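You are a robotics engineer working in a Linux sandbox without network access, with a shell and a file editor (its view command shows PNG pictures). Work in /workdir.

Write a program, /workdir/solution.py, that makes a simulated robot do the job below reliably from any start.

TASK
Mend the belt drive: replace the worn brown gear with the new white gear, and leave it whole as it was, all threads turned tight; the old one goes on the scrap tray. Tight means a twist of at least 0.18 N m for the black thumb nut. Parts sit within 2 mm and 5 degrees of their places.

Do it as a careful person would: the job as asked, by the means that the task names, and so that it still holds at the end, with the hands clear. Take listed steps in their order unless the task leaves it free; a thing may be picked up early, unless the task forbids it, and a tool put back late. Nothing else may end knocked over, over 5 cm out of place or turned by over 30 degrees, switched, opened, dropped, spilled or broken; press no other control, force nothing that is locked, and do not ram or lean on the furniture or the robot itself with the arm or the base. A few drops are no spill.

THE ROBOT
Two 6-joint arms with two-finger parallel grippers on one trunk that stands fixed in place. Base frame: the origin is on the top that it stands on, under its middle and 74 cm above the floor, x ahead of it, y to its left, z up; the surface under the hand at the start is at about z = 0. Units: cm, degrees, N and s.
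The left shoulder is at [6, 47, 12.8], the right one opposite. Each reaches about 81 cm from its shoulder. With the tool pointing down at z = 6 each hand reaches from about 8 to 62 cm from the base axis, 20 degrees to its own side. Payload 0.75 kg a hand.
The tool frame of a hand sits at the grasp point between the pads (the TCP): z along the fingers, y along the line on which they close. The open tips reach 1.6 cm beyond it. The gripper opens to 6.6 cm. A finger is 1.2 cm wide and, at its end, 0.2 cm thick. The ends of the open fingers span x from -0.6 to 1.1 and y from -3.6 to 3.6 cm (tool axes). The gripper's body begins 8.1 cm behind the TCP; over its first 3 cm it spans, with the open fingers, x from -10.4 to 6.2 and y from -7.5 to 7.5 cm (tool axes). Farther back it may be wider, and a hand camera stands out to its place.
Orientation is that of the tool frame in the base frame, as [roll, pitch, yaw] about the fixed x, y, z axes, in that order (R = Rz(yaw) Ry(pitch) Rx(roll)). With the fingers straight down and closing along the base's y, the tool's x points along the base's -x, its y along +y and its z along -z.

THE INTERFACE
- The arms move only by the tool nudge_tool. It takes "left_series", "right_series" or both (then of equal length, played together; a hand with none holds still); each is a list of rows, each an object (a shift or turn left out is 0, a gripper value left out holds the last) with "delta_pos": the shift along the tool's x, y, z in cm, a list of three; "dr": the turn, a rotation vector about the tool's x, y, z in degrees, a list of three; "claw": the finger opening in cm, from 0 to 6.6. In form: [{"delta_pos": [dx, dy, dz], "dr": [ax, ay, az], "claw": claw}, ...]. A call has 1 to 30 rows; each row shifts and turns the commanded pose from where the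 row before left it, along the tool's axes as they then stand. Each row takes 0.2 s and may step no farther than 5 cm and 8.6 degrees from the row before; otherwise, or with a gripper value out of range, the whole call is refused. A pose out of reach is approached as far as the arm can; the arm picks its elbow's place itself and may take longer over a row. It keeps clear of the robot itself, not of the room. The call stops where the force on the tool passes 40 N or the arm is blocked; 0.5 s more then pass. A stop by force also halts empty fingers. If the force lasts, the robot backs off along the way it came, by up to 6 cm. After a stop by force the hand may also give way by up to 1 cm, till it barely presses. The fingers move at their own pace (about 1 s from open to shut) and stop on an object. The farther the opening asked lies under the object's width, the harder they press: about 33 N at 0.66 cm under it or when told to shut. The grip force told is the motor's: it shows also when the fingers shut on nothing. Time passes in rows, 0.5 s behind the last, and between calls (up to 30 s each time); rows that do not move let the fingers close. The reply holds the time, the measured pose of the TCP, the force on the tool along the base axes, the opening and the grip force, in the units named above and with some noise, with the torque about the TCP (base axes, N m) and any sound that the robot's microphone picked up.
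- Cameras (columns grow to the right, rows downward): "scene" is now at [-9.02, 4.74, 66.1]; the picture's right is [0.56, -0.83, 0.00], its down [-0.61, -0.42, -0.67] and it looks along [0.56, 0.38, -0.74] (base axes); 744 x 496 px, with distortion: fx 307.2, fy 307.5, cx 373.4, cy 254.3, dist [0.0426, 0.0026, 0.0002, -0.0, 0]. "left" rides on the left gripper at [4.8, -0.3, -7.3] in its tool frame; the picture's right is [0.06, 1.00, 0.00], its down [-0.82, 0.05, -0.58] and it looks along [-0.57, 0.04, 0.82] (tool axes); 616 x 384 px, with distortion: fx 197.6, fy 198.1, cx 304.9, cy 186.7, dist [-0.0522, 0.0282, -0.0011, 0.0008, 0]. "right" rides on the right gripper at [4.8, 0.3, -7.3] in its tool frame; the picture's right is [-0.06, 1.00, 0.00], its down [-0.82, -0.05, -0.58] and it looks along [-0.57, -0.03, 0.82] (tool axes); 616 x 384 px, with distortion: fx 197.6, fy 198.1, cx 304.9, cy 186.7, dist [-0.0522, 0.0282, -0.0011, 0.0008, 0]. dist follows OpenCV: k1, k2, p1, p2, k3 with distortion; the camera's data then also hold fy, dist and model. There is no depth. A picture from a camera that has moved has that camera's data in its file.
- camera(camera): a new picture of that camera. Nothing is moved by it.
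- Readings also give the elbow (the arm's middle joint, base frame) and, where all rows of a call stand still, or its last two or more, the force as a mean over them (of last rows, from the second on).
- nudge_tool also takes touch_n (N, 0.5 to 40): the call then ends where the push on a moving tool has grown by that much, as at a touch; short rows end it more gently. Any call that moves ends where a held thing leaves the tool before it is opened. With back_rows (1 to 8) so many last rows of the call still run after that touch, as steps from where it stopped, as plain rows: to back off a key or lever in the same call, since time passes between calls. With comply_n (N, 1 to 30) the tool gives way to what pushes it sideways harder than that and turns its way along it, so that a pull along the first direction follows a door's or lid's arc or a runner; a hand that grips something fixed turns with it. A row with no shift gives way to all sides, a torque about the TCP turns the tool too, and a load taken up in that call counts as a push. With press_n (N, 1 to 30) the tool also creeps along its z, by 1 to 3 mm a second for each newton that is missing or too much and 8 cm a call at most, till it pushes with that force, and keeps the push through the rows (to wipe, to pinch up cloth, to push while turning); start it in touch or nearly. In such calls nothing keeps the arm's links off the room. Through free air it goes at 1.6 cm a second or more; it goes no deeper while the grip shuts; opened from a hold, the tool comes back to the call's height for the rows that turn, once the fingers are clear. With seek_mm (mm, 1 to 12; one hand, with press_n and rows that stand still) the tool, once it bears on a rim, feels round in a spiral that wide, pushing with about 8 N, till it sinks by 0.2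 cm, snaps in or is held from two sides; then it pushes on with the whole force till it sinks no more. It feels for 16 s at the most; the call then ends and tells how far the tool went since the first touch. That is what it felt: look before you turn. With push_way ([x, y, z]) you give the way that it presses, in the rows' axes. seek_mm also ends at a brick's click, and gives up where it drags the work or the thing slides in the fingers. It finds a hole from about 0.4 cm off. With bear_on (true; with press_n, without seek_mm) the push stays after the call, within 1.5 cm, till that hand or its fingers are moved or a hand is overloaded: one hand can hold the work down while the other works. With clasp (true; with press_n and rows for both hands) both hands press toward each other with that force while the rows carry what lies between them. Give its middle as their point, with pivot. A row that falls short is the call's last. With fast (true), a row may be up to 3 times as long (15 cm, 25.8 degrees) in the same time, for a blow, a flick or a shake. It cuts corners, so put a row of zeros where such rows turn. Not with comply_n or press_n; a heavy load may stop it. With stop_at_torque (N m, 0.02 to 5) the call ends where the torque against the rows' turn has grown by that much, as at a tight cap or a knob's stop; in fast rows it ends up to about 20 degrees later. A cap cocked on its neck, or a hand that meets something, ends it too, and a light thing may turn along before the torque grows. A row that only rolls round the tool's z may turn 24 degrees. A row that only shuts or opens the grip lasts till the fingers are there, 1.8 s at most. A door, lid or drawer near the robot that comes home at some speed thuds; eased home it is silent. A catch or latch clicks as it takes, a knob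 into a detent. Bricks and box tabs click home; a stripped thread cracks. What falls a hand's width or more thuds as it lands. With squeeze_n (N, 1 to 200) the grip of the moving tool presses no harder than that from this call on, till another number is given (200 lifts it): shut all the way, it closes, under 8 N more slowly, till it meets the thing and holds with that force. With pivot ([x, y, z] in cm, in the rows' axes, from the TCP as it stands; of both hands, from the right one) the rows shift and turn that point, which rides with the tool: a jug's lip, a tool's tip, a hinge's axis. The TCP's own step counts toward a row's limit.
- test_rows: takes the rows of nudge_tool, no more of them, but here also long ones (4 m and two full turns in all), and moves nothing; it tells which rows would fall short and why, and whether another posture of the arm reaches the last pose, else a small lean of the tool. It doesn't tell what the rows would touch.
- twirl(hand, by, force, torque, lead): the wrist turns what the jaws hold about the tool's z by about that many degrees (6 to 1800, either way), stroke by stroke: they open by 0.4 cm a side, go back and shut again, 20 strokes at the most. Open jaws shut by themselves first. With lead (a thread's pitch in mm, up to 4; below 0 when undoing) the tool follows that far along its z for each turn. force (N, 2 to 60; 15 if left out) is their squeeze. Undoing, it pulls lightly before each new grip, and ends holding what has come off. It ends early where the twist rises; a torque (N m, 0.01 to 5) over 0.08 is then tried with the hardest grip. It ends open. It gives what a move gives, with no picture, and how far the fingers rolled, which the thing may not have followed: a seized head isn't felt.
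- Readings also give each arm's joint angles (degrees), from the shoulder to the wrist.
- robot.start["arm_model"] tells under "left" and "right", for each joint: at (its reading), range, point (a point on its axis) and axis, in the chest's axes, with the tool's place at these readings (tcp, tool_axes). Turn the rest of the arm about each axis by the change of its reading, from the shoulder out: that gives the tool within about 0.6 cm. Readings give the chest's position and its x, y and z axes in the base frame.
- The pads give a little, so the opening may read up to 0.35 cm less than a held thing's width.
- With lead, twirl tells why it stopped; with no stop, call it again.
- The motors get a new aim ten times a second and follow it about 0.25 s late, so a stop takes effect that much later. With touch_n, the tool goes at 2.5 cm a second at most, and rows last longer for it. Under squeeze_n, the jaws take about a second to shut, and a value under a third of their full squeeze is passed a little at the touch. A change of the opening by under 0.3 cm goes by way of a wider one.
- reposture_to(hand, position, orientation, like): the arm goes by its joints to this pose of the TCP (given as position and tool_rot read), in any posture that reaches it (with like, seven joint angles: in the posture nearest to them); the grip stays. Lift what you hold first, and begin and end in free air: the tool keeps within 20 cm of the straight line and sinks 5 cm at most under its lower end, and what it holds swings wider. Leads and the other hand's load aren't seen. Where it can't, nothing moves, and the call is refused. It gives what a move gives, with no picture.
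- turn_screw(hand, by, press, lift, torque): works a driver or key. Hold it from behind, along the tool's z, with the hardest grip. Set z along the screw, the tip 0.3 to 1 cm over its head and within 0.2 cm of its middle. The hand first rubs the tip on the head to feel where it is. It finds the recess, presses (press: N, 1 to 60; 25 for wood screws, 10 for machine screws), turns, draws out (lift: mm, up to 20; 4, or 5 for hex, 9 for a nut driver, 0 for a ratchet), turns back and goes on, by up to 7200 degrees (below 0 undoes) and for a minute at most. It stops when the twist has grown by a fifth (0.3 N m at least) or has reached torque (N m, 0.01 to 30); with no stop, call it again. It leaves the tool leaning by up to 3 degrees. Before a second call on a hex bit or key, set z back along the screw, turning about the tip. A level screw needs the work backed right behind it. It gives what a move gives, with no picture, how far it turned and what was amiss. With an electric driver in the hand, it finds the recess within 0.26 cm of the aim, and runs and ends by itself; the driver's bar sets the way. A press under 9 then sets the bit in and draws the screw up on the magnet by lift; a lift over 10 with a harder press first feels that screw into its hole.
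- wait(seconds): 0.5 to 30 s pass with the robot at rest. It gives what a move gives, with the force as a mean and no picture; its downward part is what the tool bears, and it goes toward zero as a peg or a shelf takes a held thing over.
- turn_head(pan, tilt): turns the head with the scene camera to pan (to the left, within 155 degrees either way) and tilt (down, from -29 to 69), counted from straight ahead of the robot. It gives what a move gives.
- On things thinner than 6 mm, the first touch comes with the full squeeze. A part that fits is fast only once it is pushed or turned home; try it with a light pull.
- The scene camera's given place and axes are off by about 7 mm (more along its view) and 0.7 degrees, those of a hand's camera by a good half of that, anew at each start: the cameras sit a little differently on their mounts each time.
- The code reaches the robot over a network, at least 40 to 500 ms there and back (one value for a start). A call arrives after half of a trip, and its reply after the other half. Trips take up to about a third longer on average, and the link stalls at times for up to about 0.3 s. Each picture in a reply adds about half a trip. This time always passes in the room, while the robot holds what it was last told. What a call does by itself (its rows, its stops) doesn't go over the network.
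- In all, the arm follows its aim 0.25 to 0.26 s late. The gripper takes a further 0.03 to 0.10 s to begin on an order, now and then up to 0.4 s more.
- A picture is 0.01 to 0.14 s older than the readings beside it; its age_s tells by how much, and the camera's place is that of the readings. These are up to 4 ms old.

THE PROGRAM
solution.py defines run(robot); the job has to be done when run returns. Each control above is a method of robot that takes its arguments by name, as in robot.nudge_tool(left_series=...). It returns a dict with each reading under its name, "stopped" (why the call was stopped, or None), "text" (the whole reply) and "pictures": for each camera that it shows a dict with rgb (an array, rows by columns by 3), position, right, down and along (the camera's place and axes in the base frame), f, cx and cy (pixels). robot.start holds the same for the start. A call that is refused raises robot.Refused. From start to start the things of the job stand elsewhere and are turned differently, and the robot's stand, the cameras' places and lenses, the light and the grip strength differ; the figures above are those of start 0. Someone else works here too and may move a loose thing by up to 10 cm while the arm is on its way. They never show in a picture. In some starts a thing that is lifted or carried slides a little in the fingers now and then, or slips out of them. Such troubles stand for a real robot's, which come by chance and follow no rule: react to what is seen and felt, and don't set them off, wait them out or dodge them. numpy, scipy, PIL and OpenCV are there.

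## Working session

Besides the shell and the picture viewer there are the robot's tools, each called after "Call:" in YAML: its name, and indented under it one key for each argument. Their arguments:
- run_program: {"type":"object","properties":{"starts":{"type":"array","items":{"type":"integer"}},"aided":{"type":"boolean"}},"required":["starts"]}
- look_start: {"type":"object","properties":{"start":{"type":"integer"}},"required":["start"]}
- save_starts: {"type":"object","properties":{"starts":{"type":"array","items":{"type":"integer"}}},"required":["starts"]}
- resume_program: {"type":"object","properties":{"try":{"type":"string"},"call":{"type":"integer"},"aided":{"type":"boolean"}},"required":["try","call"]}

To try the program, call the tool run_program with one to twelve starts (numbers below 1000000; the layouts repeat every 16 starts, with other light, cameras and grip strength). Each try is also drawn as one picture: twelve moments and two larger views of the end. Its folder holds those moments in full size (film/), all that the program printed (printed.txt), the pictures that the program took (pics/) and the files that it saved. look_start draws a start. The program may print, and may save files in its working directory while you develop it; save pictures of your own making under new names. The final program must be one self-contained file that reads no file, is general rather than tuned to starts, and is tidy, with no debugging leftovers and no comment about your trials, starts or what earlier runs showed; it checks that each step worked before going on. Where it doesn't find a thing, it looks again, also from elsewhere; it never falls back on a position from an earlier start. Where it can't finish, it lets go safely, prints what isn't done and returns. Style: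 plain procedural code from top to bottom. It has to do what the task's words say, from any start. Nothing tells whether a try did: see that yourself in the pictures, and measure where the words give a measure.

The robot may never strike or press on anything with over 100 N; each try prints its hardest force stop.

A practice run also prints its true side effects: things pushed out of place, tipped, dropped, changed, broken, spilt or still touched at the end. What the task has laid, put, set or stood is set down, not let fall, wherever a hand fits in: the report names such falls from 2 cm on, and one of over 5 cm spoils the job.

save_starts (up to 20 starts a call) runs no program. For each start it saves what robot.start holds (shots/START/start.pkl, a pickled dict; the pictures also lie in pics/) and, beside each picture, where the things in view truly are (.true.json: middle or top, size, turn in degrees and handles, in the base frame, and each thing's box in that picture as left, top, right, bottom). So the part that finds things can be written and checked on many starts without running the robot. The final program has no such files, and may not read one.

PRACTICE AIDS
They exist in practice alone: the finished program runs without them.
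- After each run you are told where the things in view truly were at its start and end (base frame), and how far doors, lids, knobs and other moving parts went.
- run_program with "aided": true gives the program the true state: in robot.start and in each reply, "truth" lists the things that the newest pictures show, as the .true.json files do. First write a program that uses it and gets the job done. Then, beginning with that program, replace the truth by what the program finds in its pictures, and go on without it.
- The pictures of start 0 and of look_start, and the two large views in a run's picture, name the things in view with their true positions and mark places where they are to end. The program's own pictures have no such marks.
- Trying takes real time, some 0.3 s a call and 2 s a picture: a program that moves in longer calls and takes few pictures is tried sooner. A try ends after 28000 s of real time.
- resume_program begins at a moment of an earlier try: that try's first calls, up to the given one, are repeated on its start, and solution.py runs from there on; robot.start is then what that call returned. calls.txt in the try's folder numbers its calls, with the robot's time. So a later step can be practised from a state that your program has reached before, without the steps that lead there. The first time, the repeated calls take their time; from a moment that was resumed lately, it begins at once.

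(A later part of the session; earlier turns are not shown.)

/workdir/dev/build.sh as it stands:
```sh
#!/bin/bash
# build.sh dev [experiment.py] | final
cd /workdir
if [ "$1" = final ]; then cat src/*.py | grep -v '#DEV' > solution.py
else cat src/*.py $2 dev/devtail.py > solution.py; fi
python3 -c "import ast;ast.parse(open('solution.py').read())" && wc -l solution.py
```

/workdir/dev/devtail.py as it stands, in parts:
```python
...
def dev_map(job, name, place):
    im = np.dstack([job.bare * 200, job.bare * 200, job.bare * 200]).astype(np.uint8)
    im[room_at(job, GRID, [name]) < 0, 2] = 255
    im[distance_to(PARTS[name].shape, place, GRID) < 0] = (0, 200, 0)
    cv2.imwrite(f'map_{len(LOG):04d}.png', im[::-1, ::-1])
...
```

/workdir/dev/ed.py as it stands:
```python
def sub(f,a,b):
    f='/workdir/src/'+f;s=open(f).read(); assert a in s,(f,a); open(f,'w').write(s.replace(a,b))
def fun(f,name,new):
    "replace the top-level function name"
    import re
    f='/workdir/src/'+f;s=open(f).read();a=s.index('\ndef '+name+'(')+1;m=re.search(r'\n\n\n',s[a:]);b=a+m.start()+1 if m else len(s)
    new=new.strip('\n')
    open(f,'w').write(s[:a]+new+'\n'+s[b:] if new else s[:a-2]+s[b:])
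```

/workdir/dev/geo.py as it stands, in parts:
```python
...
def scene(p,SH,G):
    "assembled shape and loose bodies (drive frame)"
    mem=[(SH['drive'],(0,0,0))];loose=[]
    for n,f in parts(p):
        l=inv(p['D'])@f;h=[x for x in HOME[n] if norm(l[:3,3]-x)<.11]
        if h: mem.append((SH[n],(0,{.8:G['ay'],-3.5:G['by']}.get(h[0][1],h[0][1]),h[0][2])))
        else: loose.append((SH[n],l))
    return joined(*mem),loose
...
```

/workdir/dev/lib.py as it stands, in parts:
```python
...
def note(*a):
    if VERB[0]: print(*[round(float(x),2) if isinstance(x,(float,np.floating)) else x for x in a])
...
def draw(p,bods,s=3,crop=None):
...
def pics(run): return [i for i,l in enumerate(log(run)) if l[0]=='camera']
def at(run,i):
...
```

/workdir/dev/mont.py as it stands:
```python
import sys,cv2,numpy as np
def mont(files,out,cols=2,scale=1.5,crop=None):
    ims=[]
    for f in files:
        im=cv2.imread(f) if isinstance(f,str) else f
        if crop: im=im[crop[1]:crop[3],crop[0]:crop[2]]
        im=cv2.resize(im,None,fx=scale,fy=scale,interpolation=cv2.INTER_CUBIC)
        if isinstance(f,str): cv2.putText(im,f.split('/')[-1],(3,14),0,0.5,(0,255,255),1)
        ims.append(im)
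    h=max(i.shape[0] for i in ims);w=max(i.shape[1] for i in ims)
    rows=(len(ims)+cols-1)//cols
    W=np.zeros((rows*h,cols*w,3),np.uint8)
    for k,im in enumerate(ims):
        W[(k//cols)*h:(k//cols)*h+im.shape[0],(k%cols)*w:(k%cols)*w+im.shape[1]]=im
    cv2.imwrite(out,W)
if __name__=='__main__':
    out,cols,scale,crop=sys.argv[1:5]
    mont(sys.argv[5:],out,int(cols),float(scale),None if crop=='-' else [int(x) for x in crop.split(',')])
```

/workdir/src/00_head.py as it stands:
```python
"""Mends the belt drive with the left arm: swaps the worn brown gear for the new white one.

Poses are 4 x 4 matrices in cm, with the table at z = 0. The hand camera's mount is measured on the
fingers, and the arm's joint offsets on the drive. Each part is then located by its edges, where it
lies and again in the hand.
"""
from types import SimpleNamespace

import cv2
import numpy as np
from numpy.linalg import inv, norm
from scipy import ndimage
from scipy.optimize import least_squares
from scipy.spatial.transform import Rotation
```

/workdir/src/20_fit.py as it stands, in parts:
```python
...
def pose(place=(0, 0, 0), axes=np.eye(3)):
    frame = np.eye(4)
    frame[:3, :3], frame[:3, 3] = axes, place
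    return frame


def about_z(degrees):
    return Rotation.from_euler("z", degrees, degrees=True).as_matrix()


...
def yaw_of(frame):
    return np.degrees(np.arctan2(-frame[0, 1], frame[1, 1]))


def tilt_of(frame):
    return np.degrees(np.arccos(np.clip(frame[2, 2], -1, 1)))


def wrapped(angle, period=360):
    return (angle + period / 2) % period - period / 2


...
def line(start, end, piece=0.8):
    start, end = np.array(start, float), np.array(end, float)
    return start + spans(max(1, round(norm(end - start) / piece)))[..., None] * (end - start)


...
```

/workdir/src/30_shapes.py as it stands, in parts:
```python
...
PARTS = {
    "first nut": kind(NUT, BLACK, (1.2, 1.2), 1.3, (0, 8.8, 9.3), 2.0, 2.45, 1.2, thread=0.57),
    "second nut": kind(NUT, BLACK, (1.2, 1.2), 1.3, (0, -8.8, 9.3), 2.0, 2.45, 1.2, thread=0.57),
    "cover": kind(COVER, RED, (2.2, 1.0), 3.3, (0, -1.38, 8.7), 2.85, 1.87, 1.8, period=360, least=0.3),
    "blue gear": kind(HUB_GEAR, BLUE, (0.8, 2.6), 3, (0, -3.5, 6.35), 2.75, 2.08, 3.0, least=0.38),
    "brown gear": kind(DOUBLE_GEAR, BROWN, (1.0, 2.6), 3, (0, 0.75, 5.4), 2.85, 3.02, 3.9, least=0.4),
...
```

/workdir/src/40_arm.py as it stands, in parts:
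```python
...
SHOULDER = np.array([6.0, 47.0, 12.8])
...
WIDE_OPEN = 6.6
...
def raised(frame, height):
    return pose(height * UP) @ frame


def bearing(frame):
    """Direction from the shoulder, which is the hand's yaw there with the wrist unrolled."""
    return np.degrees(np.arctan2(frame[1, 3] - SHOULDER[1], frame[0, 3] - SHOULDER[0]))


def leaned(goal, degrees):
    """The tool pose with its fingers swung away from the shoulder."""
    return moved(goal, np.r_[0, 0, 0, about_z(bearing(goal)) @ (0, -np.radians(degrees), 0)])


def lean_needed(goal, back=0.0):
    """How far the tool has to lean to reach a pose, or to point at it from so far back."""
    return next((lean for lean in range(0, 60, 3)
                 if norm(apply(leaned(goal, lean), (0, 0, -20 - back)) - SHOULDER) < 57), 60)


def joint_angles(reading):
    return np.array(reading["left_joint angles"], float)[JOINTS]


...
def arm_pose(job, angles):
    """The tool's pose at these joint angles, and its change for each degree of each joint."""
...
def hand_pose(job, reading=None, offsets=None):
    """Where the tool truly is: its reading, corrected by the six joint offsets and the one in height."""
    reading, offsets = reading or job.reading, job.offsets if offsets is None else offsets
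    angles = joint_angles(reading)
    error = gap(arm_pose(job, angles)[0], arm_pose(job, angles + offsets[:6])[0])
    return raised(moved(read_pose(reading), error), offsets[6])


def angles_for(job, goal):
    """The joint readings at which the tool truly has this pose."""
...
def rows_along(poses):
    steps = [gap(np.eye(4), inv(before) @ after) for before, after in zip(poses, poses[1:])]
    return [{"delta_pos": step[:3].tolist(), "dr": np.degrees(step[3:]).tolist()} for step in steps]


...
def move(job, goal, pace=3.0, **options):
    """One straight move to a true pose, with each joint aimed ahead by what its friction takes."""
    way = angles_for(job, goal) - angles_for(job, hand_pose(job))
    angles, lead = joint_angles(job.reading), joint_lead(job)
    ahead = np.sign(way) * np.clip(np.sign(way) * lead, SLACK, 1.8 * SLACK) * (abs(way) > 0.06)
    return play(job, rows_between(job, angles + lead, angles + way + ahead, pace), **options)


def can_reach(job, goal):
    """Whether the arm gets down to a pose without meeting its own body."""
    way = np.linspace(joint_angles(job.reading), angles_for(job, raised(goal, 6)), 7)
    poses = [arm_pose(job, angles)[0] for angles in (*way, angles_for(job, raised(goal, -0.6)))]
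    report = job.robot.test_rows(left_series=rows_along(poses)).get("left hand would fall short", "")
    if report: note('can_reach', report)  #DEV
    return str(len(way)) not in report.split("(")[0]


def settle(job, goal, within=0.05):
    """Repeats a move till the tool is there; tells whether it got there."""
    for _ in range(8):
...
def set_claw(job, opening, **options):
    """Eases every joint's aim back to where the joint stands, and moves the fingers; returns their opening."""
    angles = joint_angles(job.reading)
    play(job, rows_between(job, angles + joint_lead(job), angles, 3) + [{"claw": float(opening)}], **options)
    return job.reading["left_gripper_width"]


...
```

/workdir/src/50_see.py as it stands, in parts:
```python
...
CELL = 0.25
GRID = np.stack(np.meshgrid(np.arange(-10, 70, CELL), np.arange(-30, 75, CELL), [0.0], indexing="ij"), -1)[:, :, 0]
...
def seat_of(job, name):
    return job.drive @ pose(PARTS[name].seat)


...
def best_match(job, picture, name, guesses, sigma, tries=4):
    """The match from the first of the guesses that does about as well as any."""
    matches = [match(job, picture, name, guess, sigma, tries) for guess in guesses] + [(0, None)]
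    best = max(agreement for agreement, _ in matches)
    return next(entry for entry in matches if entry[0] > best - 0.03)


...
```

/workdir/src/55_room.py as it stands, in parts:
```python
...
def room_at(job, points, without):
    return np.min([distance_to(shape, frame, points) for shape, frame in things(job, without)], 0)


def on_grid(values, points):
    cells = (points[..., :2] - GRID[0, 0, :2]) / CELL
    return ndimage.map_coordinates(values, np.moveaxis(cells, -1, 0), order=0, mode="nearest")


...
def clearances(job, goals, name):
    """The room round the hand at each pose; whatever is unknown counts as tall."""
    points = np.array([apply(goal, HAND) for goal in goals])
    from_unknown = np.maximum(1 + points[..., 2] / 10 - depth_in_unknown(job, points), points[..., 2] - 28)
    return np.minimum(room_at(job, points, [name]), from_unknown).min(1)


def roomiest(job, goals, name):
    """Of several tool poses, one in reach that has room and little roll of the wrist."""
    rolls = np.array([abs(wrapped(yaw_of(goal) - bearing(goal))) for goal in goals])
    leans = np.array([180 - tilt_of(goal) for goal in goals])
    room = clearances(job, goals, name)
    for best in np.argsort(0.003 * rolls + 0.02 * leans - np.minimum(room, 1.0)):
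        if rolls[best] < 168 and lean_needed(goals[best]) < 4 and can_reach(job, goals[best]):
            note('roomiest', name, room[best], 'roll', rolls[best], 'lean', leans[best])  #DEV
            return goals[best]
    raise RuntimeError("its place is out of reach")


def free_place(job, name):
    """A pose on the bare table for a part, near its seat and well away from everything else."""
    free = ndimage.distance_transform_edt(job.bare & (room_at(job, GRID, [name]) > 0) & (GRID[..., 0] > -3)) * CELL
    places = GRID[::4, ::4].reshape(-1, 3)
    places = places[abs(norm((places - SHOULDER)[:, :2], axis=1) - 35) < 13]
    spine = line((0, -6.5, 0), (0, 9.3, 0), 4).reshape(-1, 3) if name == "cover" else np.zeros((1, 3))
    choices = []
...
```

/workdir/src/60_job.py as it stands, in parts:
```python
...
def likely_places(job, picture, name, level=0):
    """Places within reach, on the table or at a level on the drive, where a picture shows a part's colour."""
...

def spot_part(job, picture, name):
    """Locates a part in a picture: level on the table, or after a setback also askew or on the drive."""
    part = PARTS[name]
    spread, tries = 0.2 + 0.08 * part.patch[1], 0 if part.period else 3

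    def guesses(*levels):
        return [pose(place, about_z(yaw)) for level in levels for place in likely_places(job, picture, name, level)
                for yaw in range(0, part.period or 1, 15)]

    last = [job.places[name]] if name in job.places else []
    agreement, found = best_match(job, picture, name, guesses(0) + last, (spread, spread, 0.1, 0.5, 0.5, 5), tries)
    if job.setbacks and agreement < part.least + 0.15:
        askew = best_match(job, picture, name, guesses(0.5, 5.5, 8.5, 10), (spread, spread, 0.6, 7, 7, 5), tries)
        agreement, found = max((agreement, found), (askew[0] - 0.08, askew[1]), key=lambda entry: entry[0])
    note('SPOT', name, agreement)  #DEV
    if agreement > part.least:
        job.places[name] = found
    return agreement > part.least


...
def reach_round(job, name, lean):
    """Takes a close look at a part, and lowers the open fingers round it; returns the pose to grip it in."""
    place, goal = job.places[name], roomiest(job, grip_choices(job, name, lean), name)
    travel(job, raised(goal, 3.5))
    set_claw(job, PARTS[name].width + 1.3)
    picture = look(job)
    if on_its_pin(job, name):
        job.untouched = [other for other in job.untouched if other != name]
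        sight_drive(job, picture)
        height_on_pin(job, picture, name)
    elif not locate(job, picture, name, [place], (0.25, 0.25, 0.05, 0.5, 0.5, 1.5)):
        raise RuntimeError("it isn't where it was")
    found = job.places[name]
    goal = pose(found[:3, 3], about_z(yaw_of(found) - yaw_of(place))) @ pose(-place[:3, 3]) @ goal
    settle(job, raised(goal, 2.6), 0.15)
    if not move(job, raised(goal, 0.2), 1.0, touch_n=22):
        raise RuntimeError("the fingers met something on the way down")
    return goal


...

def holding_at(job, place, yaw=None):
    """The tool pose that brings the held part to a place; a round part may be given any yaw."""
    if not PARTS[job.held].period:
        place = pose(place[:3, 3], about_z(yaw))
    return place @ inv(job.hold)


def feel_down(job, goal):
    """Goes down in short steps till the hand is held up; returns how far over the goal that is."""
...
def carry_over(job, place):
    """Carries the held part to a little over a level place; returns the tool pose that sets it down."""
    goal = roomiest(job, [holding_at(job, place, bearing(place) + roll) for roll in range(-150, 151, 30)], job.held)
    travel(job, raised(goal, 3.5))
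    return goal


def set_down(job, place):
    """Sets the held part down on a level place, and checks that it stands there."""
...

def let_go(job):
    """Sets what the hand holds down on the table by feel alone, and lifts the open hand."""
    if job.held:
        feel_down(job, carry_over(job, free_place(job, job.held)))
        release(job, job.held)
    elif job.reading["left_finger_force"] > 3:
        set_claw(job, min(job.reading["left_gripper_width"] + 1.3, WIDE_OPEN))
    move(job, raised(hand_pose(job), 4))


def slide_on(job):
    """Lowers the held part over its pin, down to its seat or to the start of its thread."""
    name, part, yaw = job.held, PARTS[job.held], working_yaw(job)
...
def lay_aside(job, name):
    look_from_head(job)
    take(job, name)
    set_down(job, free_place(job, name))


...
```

```bash
cd /workdir && dev/build.sh dev; for d in runs/014*; do grep -H DROP $d/say.txt | cut -c15-; done | sed 's/.say.txt//; s/array//g'
```

```text
1211 solution.py
32:218 DROP cover [-0.15  1.31 16.54] [(([ 0.1 ,  0.17, 10.1 ]), -90.0, 0)]
32:267 DROP blue gear [-0.06 -3.51 16.05] [(([ 0.13, -3.36,  7.5 ]), -89.0, 0)]
32:309 DROP brown gear [-0.03  0.74 14.57] [(([0.13, 0.94, 6.9 ]), -90.0, 0)]
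32:363 DROP white gear [ 8.03  4.04 10.27] [(([8.1 , 4.04, 1.5 ]), -112.0, 0)]
32:427 DROP blue gear [-20.4   -2.     7.67] [(([-20.1 ,  -1.76,   1.1 ]), -174.0, 0)]
32:480 DROP cover [-2.54 34.07 10.41] [(([-2.31, 35.44,  1.4 ]), -90.0, 0)]
40:247 DROP cover [-0.01 -1.34 14.03] [(([-0.22,  0.02, 10.1 ]), -90.0, 0)]
40:319 DROP brown gear [-0.1   0.92 12.85] [(([-0.15,  0.73,  6.9 ]), -90.0, 0)]
40:361 DROP white gear [-17.81  15.9   10.43] [(([-18.33,  15.52,   1.5 ]), -99.0, 0)]
40:414 DROP blue gear [-13.52   2.    10.35] [(([-13.77,   2.04,   1.1 ]), -161.0, 0)]
40:465 DROP cover [ 3.08 36.99  7.6 ] [(([ 3.14, 38.25,  1.4 ]), -90.0, 0)]
40:649 DROP first nut [ 0.29 21.05  8.7 ] []
42:206 DROP cover [-2.64 -0.08 16.45] [(([ 0.76,  1.31, 10.1 ]), -90.0, 0)]
42:289 DROP brown gear [-0.07  0.71 14.76] [(([0.74, 2.  , 6.9 ]), -90.0, 0)]
42:385 DROP blue gear [-22.41 -10.27   7.44] [(([-21.79,  -9.06,   1.1 ]), -166.0, 0)]
42:462 DROP cover [-15.68   6.79   7.69] [(([-14.88,   9.42,   1.4 ]), -91.0, 0)]
42:630 DROP first nut [-0.04 20.17  6.39] []
43:246 DROP cover [-1.83  0.1  16.64] [(([-0.11,  0.33, 10.1 ]), -90.0, 0)]
43:296 DROP blue gear [ 0.1  -3.54 14.53] [(([-0.  , -3.05,  7.5 ]), -90.0, 0)]
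43:346 DROP brown gear [-0.23  0.82 11.96] [(([-0.12,  1.14,  6.9 ]), -91.0, 0)]
43:395 DROP white gear [10.03  3.64 10.34] [(([10.24,  4.16,  1.5 ]), -46.0, 0)]
43:474 DROP blue gear [-18.46 -15.11  10.09] [(([-18.75, -14.24,   1.1 ]), -162.0, 0)]
43:546 DROP cover [-13.58  10.4   10.37] [(([-13.56,  12.13,   1.4 ]), -90.0, 0)]
44:218 DROP cover [ 1.54  1.15 16.48] [(([ 0.32,  0.12, 10.1 ]), -90.0, 0)]
45:228 DROP cover [-2.26 -2.37 16.46] [(([ 0.24,  0.35, 10.1 ]), -90.0, 0)]
45:276 DROP blue gear [ 0.13 -3.48 16.06] [(([ 0.24, -3.15,  7.5 ]), -90.0, 0)]
45:323 DROP brown gear [ 0.15  0.67 14.67] [(([0.22, 1.06, 6.9 ]), -90.0, 0)]
45:369 DROP white gear [9.17 0.76 7.3 ] [(([9.81, 0.99, 1.5 ]), 18.0, 0)]
45:434 DROP blue gear [-12.39 -19.93  10.5 ] [(([-11.28, -18.6 ,   1.1 ]), -159.0, 0)]
45:498 DROP cover [-23.17 -10.11   7.9 ] [(([-22.86,  -8.11,   1.4 ]), -90.0, 0)]
45:656 DROP first nut [-0.14 20.35  7.07] []
46:212 DROP cover [-2.33 -3.02 16.56] [(([-0.02,  0.4 , 10.1 ]), -90.0, 0)]
46:259 DROP blue gear [-0.05 -3.39 12.  ] [(([-0.04, -3.12,  7.5 ]), -90.0, 0)]
46:305 DROP brown gear [ 0.01  0.68 12.42] [(([-0.03,  1.07,  6.9 ]), -91.0, 0)]
46:349 DROP white gear [-21.8    8.42  10.37] [(([-22.34,   7.06,   1.5 ]), -71.0, 0)]
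46:409 DROP blue gear [-12.72   2.25   7.37] [(([-12.57,   2.68,   1.1 ]), -138.0, 0)]
46:479 DROP cover [-21.51 -13.22  10.28] [(([-21.48, -11.51,   1.4 ]), -90.0, 0)]
46:534 DROP second nut [-11.47 -13.64   8.81] []
47:236 DROP cover [ 0.09 -1.29 16.21] [(([ 1.26,  0.06, 10.1 ]), -90.0, 0)]
47:278 DROP blue gear [ 0.18 -3.5  16.39] [(([ 1.29, -3.39,  7.5 ]), -91.0, 0)]
47:324 DROP brown gear [ 0.01  0.74 16.15] [(([1.23, 0.87, 6.9 ]), -90.0, 0)]
47:418 DROP blue gear [-12.26 -20.12   9.1 ] [(([-11.08, -20.16,   1.1 ]), -168.0, 0)]
47:476 DROP cover [-23.01  -5.13  10.25] [(([-22.2 ,  -3.77,   1.4 ]), -90.0, 0)]
47:536 DROP second nut [-12.48  -9.14   6.33] []
```

```bash
cd /workdir; grep -E "free_place|can_reach" runs/014_start44/say.txt | head -8 | cut -c1-260; grep -h "free_place cover" runs/01[234]*/say.txt | cut -d' ' -f4- | sort | uniq -c | tr '\n' ';'; grep -h can_reach runs/01[1234]*/say.txt | cut -d' ' -f2- | cut -c1-200| sort | uniq -c | sort -rn | head; python3 - <<'E'
import sys;sys.path.insert(0,'dev')
from lib import *
ims=[cv2.imread(sorted(glob.glob(f'runs/{r}/map_*.png'))[k]) for r,k in [('014_start44',2),('014_start32',2),('014_start45',2),('014_start46',2),('012_start25',2),('012_start22',2)]]
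mont(ims,'tmp/m.png',3,1)
E
```

```text
101 free_place first nut [17. 26.] -0.35 6.45
185 free_place second nut [17.  8.] -0.26 6.45
212 free_place cover [45. 44.] -0.26 6.56
237 free_place cover [45. 44.] -0.29 6.56
237 free_place cover [45. 44.] -0.29 6.56
238 free_place cover [45. 44.] -0.29 6.56
238 free_place cover [45. 44.] -0.29 6.56
238 free_place cover [45. 44.] -0.29 6.56
      1 [ 9. 19.] -0.6 4.7;      1 [10. 17.] -0.0 6.25;      1 [10. 17.] 0.04 6.25;      1 [11. 17.] -0.21 6.7;      1 [11. 17.] -0.24 6.7;      1 [11. 18.] 0.13 6.21;      2 [11. 18.] 0.14 6.11;      1 [13. 14.] -0.48 5.45;      1 [13. 14.] -0.49 5.42;      1 [13. 14.] -0.52 5.42;      1 [16. 18.] -1.23 6.43;      1 [16. 19.] -0.04 6.45;      1 [16. 19.] -0.07 6.45;      1 [16. 19.] -0.11 6.7;      1 [17. 18.] -0.86 6.36;      1 [17. 18.] -0.92 6.36;      1 [18. 16.] 0.64 6.71;      2 [19. 18.] 0.54 5.95;      1 [23. 23.] -1.15 6.11;      1 [23. 23.] -1.18 6.19;      1 [23. 23.] -1.46 6.03;      1 [26. 27.] -0.12 5.95;      1 [26. 27.] -0.13 5.95;      1 [27. 61.] -0.27 6.08;      1 [27. 61.] -0.29 6.08;      1 [33. 53.] 0.08 6.04;      1 [33. 54.] -0.01 6.04;      1 [33. 54.] -0.02 6.04;      1 [37. 62.] -0.02 6.08;      1 [37. 62.] 0.12 6.11;      1 [37. 62.] 0.15 6.11;      1 [38. 53.] 1.21 6.32;      1 [38. 53.] 1.23 6.25;      1 [38. 53.] 1.25 6.25;      1 [38. 60.] -0.24 6.07;      1 [38. 60.] -0.59 6.08;      1 [41. 54.] 0.38 6.45;      1 [41. 54.] 0.41 6.55;      1 [45. 44.] -0.26 6.56;      9 [45. 44.] -0.29 6.56;      1 [45. 44.] -0.35 6.41;      1 can_reach row 7 (row 7: the arm would meet the robot's body; short by 1.4 cm and 0.0 degrees; no clear posture reaches the last pose from here; it does with the tool turned by [-1.0, 15.0, 0.0] degree
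```

View /workdir/tmp/m.png

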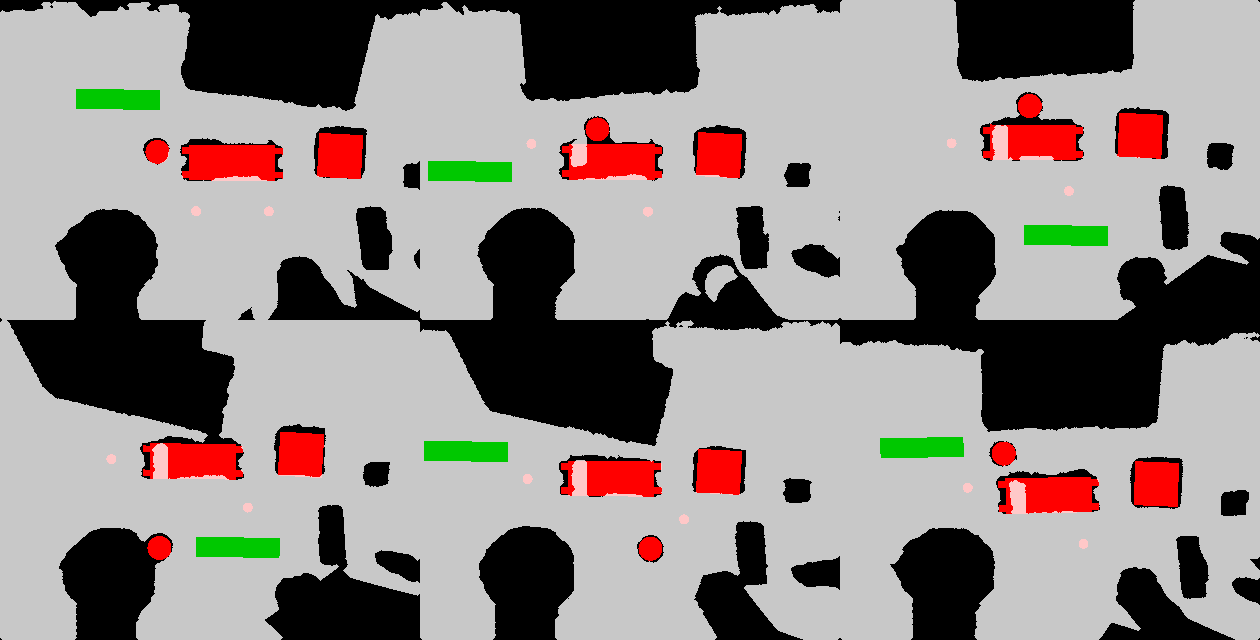

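```bash
cd /workdir && grep -E "SPOT cover|roomiest cover" runs/014_start44/say.txt | cut -c1-120; cat > tmp/e.py <<'E'
import sys;sys.path.insert(0,'dev')
from ed import *
fun('40_arm.py','can_reach','''
def can_reach(job, goal):
    """Whether the arm gets down to a pose, within its joints' ranges and without meeting its own body."""
    if abs(wrist_roll(goal)) > 168 or lean_needed(goal) > 3:
        return False
    way = np.linspace(joint_angles(job.reading), angles_for(job, raised(goal, 6)), 7)
    poses = [arm_pose(job, angles)[0] for angles in (*way, angles_for(job, raised(goal, -0.6)))]
    short_rows = job.robot.test_rows(left_series=rows_along(poses)).get("left hand would fall short", "")
    if short_rows: note('can_reach', short_rows)  #DEV
    return str(len(way)) not in short_rows.split("(")[0]
''')
sub('40_arm.py','''def leaned(''','''def wrist_roll(goal):
    return wrapped(yaw_of(goal) - bearing(goal))


def leaned(''')
fun('55_room.py','roomiest','''
def roomiest(job, goals, name):
    """Of several tool poses, one in reach that has room, little roll of the wrist and little lean."""
    strain = np.array([0.003 * abs(wrist_roll(goal)) + 0.02 * (180 - tilt_of(goal)) for goal in goals])
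    room = clearances(job, goals, name)
    for best in np.argsort(strain - np.minimum(room, 1.0)):
        if can_reach(job, goals[best]):
            note('roomiest', name, room[best], 'roll', wrist_roll(goals[best]), 'lean', 180 - tilt_of(goals[best]))  #DEV
            return goals[best]
    raise RuntimeError("its place is out of reach")


def holding_at(job, place, yaw):
    """The tool pose that brings the held part to a place; a round part is given this yaw."""
    if not PARTS[job.held].period:
        place = pose(place[:3, 3], about_z(yaw))
    return place @ inv(job.hold)
''')
fun('60_job.py','holding_at','')
fun('55_room.py','free_place','''
def free_place(job):
    """A pose on the bare table for the held part, near its seat and well away from everything else."""
    name = job.held
    free = ndimage.distance_transform_edt(job.bare & (room_at(job, GRID, [name]) > 0) & (GRID[..., 0] > -3)) * CELL
    spots = GRID[::4, ::4].reshape(-1, 3)
    spots = spots[abs(norm((spots - SHOULDER)[:, :2], axis=1) - 35) < 13]
    spine = line((0, -6.5, 0), (0, 9.3, 0), 4).reshape(-1, 3) if name == "cover" else np.zeros((1, 3))
    choices = []
    for turn in (0, -45, 45, -90):
        axes = about_z(yaw_of(job.drive) + turn)
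        margin = on_grid(free, spots[:, None] + spine @ axes.T).min(1) - PARTS[name].radius
        cost = 0.1 * norm(spots - seat_of(job, name)[:3, 3], axis=1) + 0.02 * abs(turn) - np.minimum(margin, 6)
        choices += [(cost[spot], pose(spots[spot], axes)) for spot in np.flatnonzero(margin > 1.5)]
    for _, place in sorted(choices, key=lambda choice: choice[0]):
        if can_reach(job, holding_at(job, place, bearing(place))):
            note('free_place', name, place[:2, 3], yaw_of(place), _); dev_map(job, name, place)  #DEV
            return place
    raise RuntimeError("there is no free place on the table")
''')
sub('60_job.py','set_down(job, free_place(job, name))','set_down(job, free_place(job))')
fun('60_job.py','let_go','''
def let_go(job):
    """Sets what the hand holds down by feel alone, on a free place or else right below, and lifts the open hand."""
    if job.held:
        with suppress(RuntimeError):
            carry_over(job, free_place(job))
    if job.held:
        feel_down(job, raised(hand_pose(job), -job.places[job.held][2, 3]))
    job.held = None
    set_claw(job, min(job.reading["left_gripper_width"] + 1.3, WIDE_OPEN))
    move(job, raised(hand_pose(job), 4))
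''')
sub('00_head.py','from types import','from contextlib import suppress\nfrom types import')
E
python3 tmp/e.py; grep -n -A4 "putting a part down" src/60_job.py; python3 - <<'E'
import sys;sys.path.insert(0,'dev')
from lib import *
ims=[]
for r,k in (('012_start23',9),('012_start20',8)):
    job,p=at(r,pics(r)[k]);ims.append(draw(p,[],1)[::-1,::-1])
im=cv2.imread(glob.glob('shots/7/pics/*scene.png')[0])[90:282,260:568];ims.append(cv2.resize(im,(616,384),interpolation=cv2.INTER_CUBIC))
im=cv2.imread(glob.glob('shots/8/pics/*scene.png')[0])[90:282,260:568];ims.append(cv2.resize(im,(616,384),interpolation=cv2.INTER_CUBIC))
mont(ims,'tmp/m.png',2,1)
E
```

```text
201 roomiest cover 1.09 roll 53.51 lean 0.0
213 roomiest cover 1.12 roll 4.22 lean 0.2
222 SPOT cover 0.46
224 SPOT cover 0.43
225 roomiest cover 1.55 roll 53.47 lean 0.0
208:# ---------------------------------------------------------------- putting a part down or on
209-
210-def feel_down(job, goal):
211-    """Goes down in short steps till the hand is held up; returns how far over the goal that is."""
212-    height, stalls = gap(goal, hand_pose(job))[2], 0
```

View /workdir/tmp/m.png

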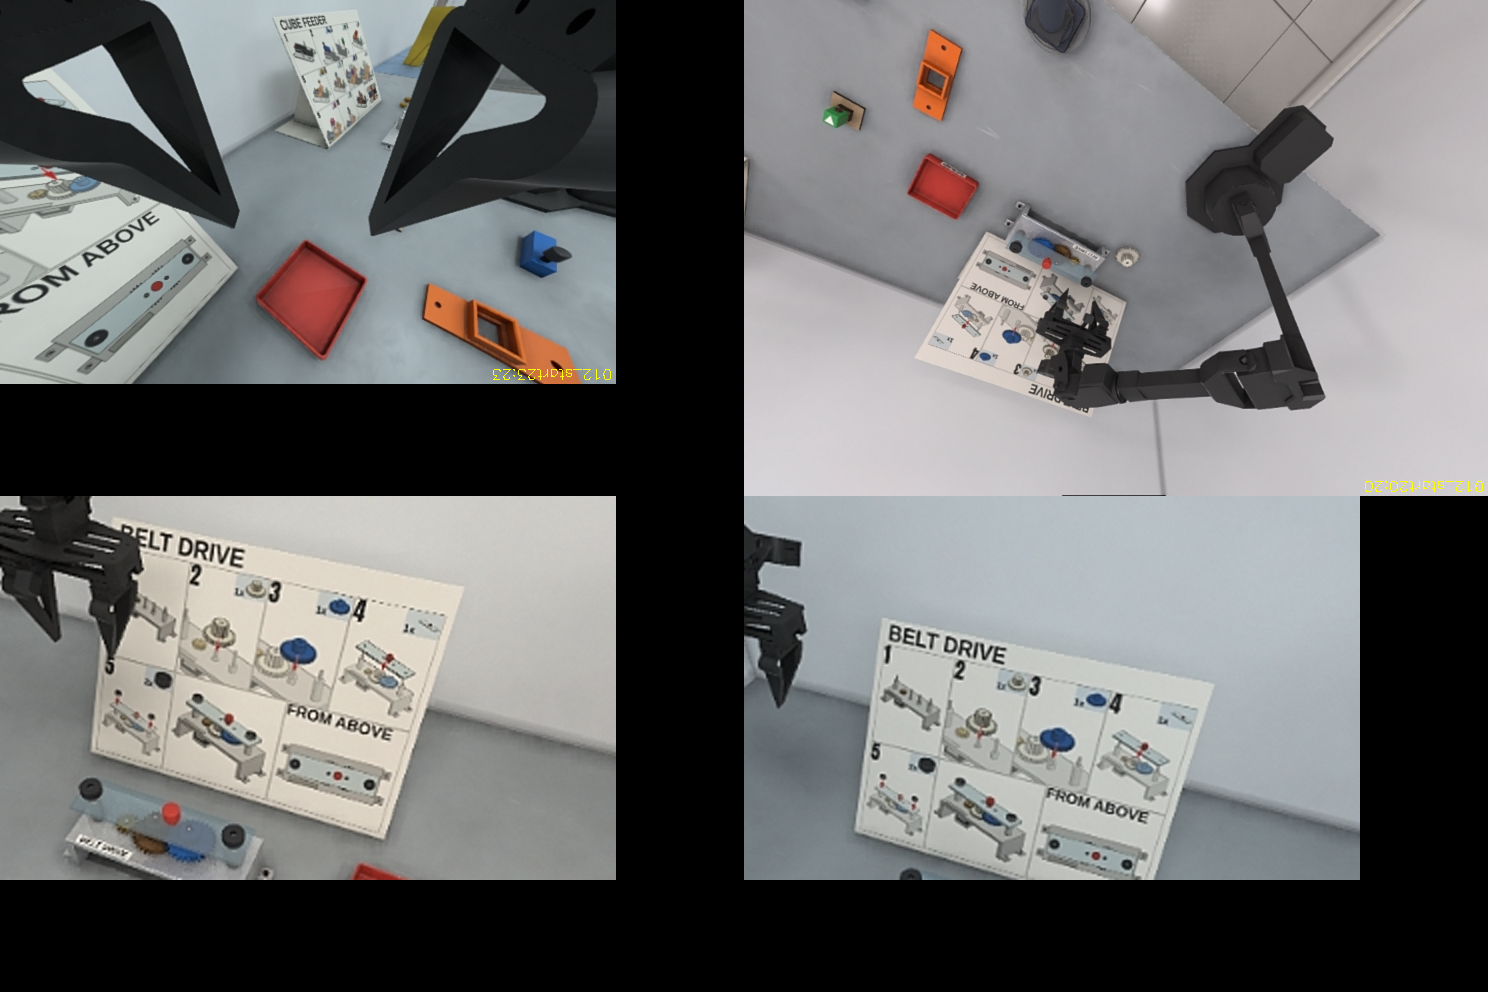

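```bash
cd /workdir && grep -E "^(222|224|22[5-9]|23[0-7]) (match|HOLD)" runs/014_start44/say.txt | awk '$4>0.33' | cut -c1-130 | head -40
```

```text
222 match cover 0.49 1.0 [29.25 15.32  8.63] [0.   0.07 0.13] [ 0.6 -0.1 -0.2]
222 match cover 0.34 0.99 [29.27 15.72  8.94] [0.02 0.47 0.44] [ 6.1 -1.9 -3.1]
222 match cover 0.54 1.0 [29.25 15.28  8.63] [-0.    0.03  0.13] [-0.1 -0.1 -0.4]
222 match cover 0.54 1.0 [29.25 15.29  8.63] [-0.    0.04  0.13] [  0.1  -0.1 -15.4]
222 match cover 0.49 1.0 [29.24 15.34  8.68] [ 0.24 -0.66 -1.32] [ 0.2  0.  -0.3]
222 match cover 0.53 1.0 [29.24 15.32  8.68] [ 0.24 -0.68 -1.32] [-0.2  0.  -0.5]
222 match cover 0.34 0.99 [29.15 15.73  9.04] [ 0.15 -0.27 -0.96] [ 5.3  0.4 -0.5]
224 match cover 0.43 1.0 [29.21 15.36  8.61] [-0.04  0.07 -0.02] [ 0.2  0.5 -0. ]
224 match cover 0.35 1.0 [30.38 14.15  6.19] [ 0.38 -0.35  0.69] [-12.5  -4.8  10.3]
224 match cover 0.46 1.0 [29.18 15.45  8.86] [-0.07  0.2   0.36] [ 0.6 -0.6 -0.9]
224 match cover 0.35 1.0 [29.12 15.48  8.93] [-0.13  0.23  0.43] [  0.5   0.2 -13.6]
224 match cover 0.36 1.0 [29.24 15.21  8.89] [-0.01 -0.04  0.39] [-6.1 -2.3  6.8]
224 match cover 0.42 1.0 [29.22 15.25  8.76] [-0.03  0.    0.26] [-3.6 -0.4 12.2]
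224 match cover 0.47 1.0 [29.19 15.52  8.85] [-0.06  0.27  0.35] [ 2.1 -1.  -0.4]
224 match cover 0.45 1.0 [29.21 15.4   8.61] [-0.04  0.15  0.11] [  1.1   0.7 -15.1]
224 match cover 0.34 1.0 [29.22 15.19  8.77] [-0.03 -0.06  0.27] [-5.4 -1.   6.5]
224 match cover 0.34 1.0 [29.13 15.72  8.78] [-0.12  0.47  0.28] [7.3 1.1 2.1]
224 match cover 0.46 1.0 [29.18 15.47  9.09] [ 0.18 -0.28 -0.91] [-1.4 -2.8 -0.8]
224 match cover 0.34 1.0 [29.24 15.27  8.92] [ 0.24 -0.48 -1.08] [-4.7 -2.9  2.1]
224 match cover 0.51 0.99 [29.15 15.45  9.16] [ 0.15 -0.3  -0.84] [-2.3 -2.6 -1.1]
224 match cover 0.34 1.0 [28.91 15.4   8.82] [-0.09 -0.35 -1.18] [-0.6  6.1  0.3]
224 match cover 0.42 0.94 [28.95 15.22  9.63] [-0.05 -0.53 -0.37] [-12.3  -0.4   9.7]
228 match cover 0.65 1.0 [29.2  15.36  8.71] [ 0.03 -0.04 -0.45] [ 0.1  0.2 -0.2]
228 match cover 0.65 1.0 [29.21 15.35  8.7 ] [ 0.03 -0.04  0.  ] [ 0.1  0.2 -0.2]
228 match cover 0.65 1.0 [29.2  15.36  8.72] [ 0.03 -0.04 -0.58] [ 0.1 -0.  -0.2]
228 match cover 0.37 0.84 [29.05 15.4   9.66] [-0.13  0.   -0.24] [1.9 0.6 0.2]
237 match cover 0.63 0.77 [29.15 15.45 11.35] [-0.01  0.   -0.13] [-0.   0.2  0.1]
237 match cover 0.63 0.77 [29.15 15.45 11.35] [-0.01  0.   -0.13] [-0.   0.3  0.1]
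237 match cover 0.63 0.78 [29.15 15.45 11.34] [-0.01  0.    0.37] [-0.   0.2  0.1]
237 match cover 0.39 0.47 [28.88 15.37 10.39] [-0.28 -0.08 -0.08] [-2.1  8.3  0.5]
237 match cover 0.39 0.46 [28.85 15.39 10.25] [-0.31 -0.06  0.28] [-1.1  7.5  0.3]
237 HOLD cover 0.63 [-0.01  0.   -0.13] [-0.   0.2  0.1]
```

```bash
cd /workdir && cat > tmp/e.py <<'E'
import sys;sys.path.insert(0,'dev')
from ed import *
fun('60_job.py','spot_part','''
def likely_poses(job, picture, name, levels):
    """Poses at the likely places; a part with two ends is at first taken not to have swapped them."""
    sweep = min(PARTS[name].period, 360 if job.setbacks > 1 else 150)
    yaws = yaw_of(job.places.get(name, job.drive)) + np.arange(-sweep / 2, sweep / 2 + 1, 15)
    places = [place for level in levels for place in likely_places(job, picture, name, level)]
    return [pose(place, about_z(yaw)) for place in places for yaw in yaws]


def spot_part(job, picture, name):
    """Locates a part in a picture: level on the table, or after a setback also askew or on the drive."""
    part = PARTS[name]
    spread, tries = 0.2 + 0.08 * part.patch[1], 0 if part.period else 3
    guesses = likely_poses(job, picture, name, [0]) + ([job.places[name]] if name in job.places else [])
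    agreement, found = best_match(job, picture, name, guesses, (spread, spread, 0.1, 0.5, 0.5, 5), tries)
    if job.setbacks and agreement < part.least + 0.15:
        guesses = likely_poses(job, picture, name, [0.5, 5.5, 8.5, 10])
        askew = best_match(job, picture, name, guesses, (spread, spread, 0.6, 7, 7, 5), tries)
        if askew[0] > max(agreement, part.least) + 0.08:
            agreement, found = askew
    note('SPOT', name, agreement)  #DEV
    if agreement > part.least:
        job.places[name] = found
    return agreement > part.least
''')
sub('60_job.py','about_z(yaw_of(found) - yaw_of(place))) @','about_z(wrapped(yaw_of(found) - yaw_of(place), 180))) @')
E
python3 tmp/e.py; dev/build.sh dev
```

```text
1225 solution.py
```

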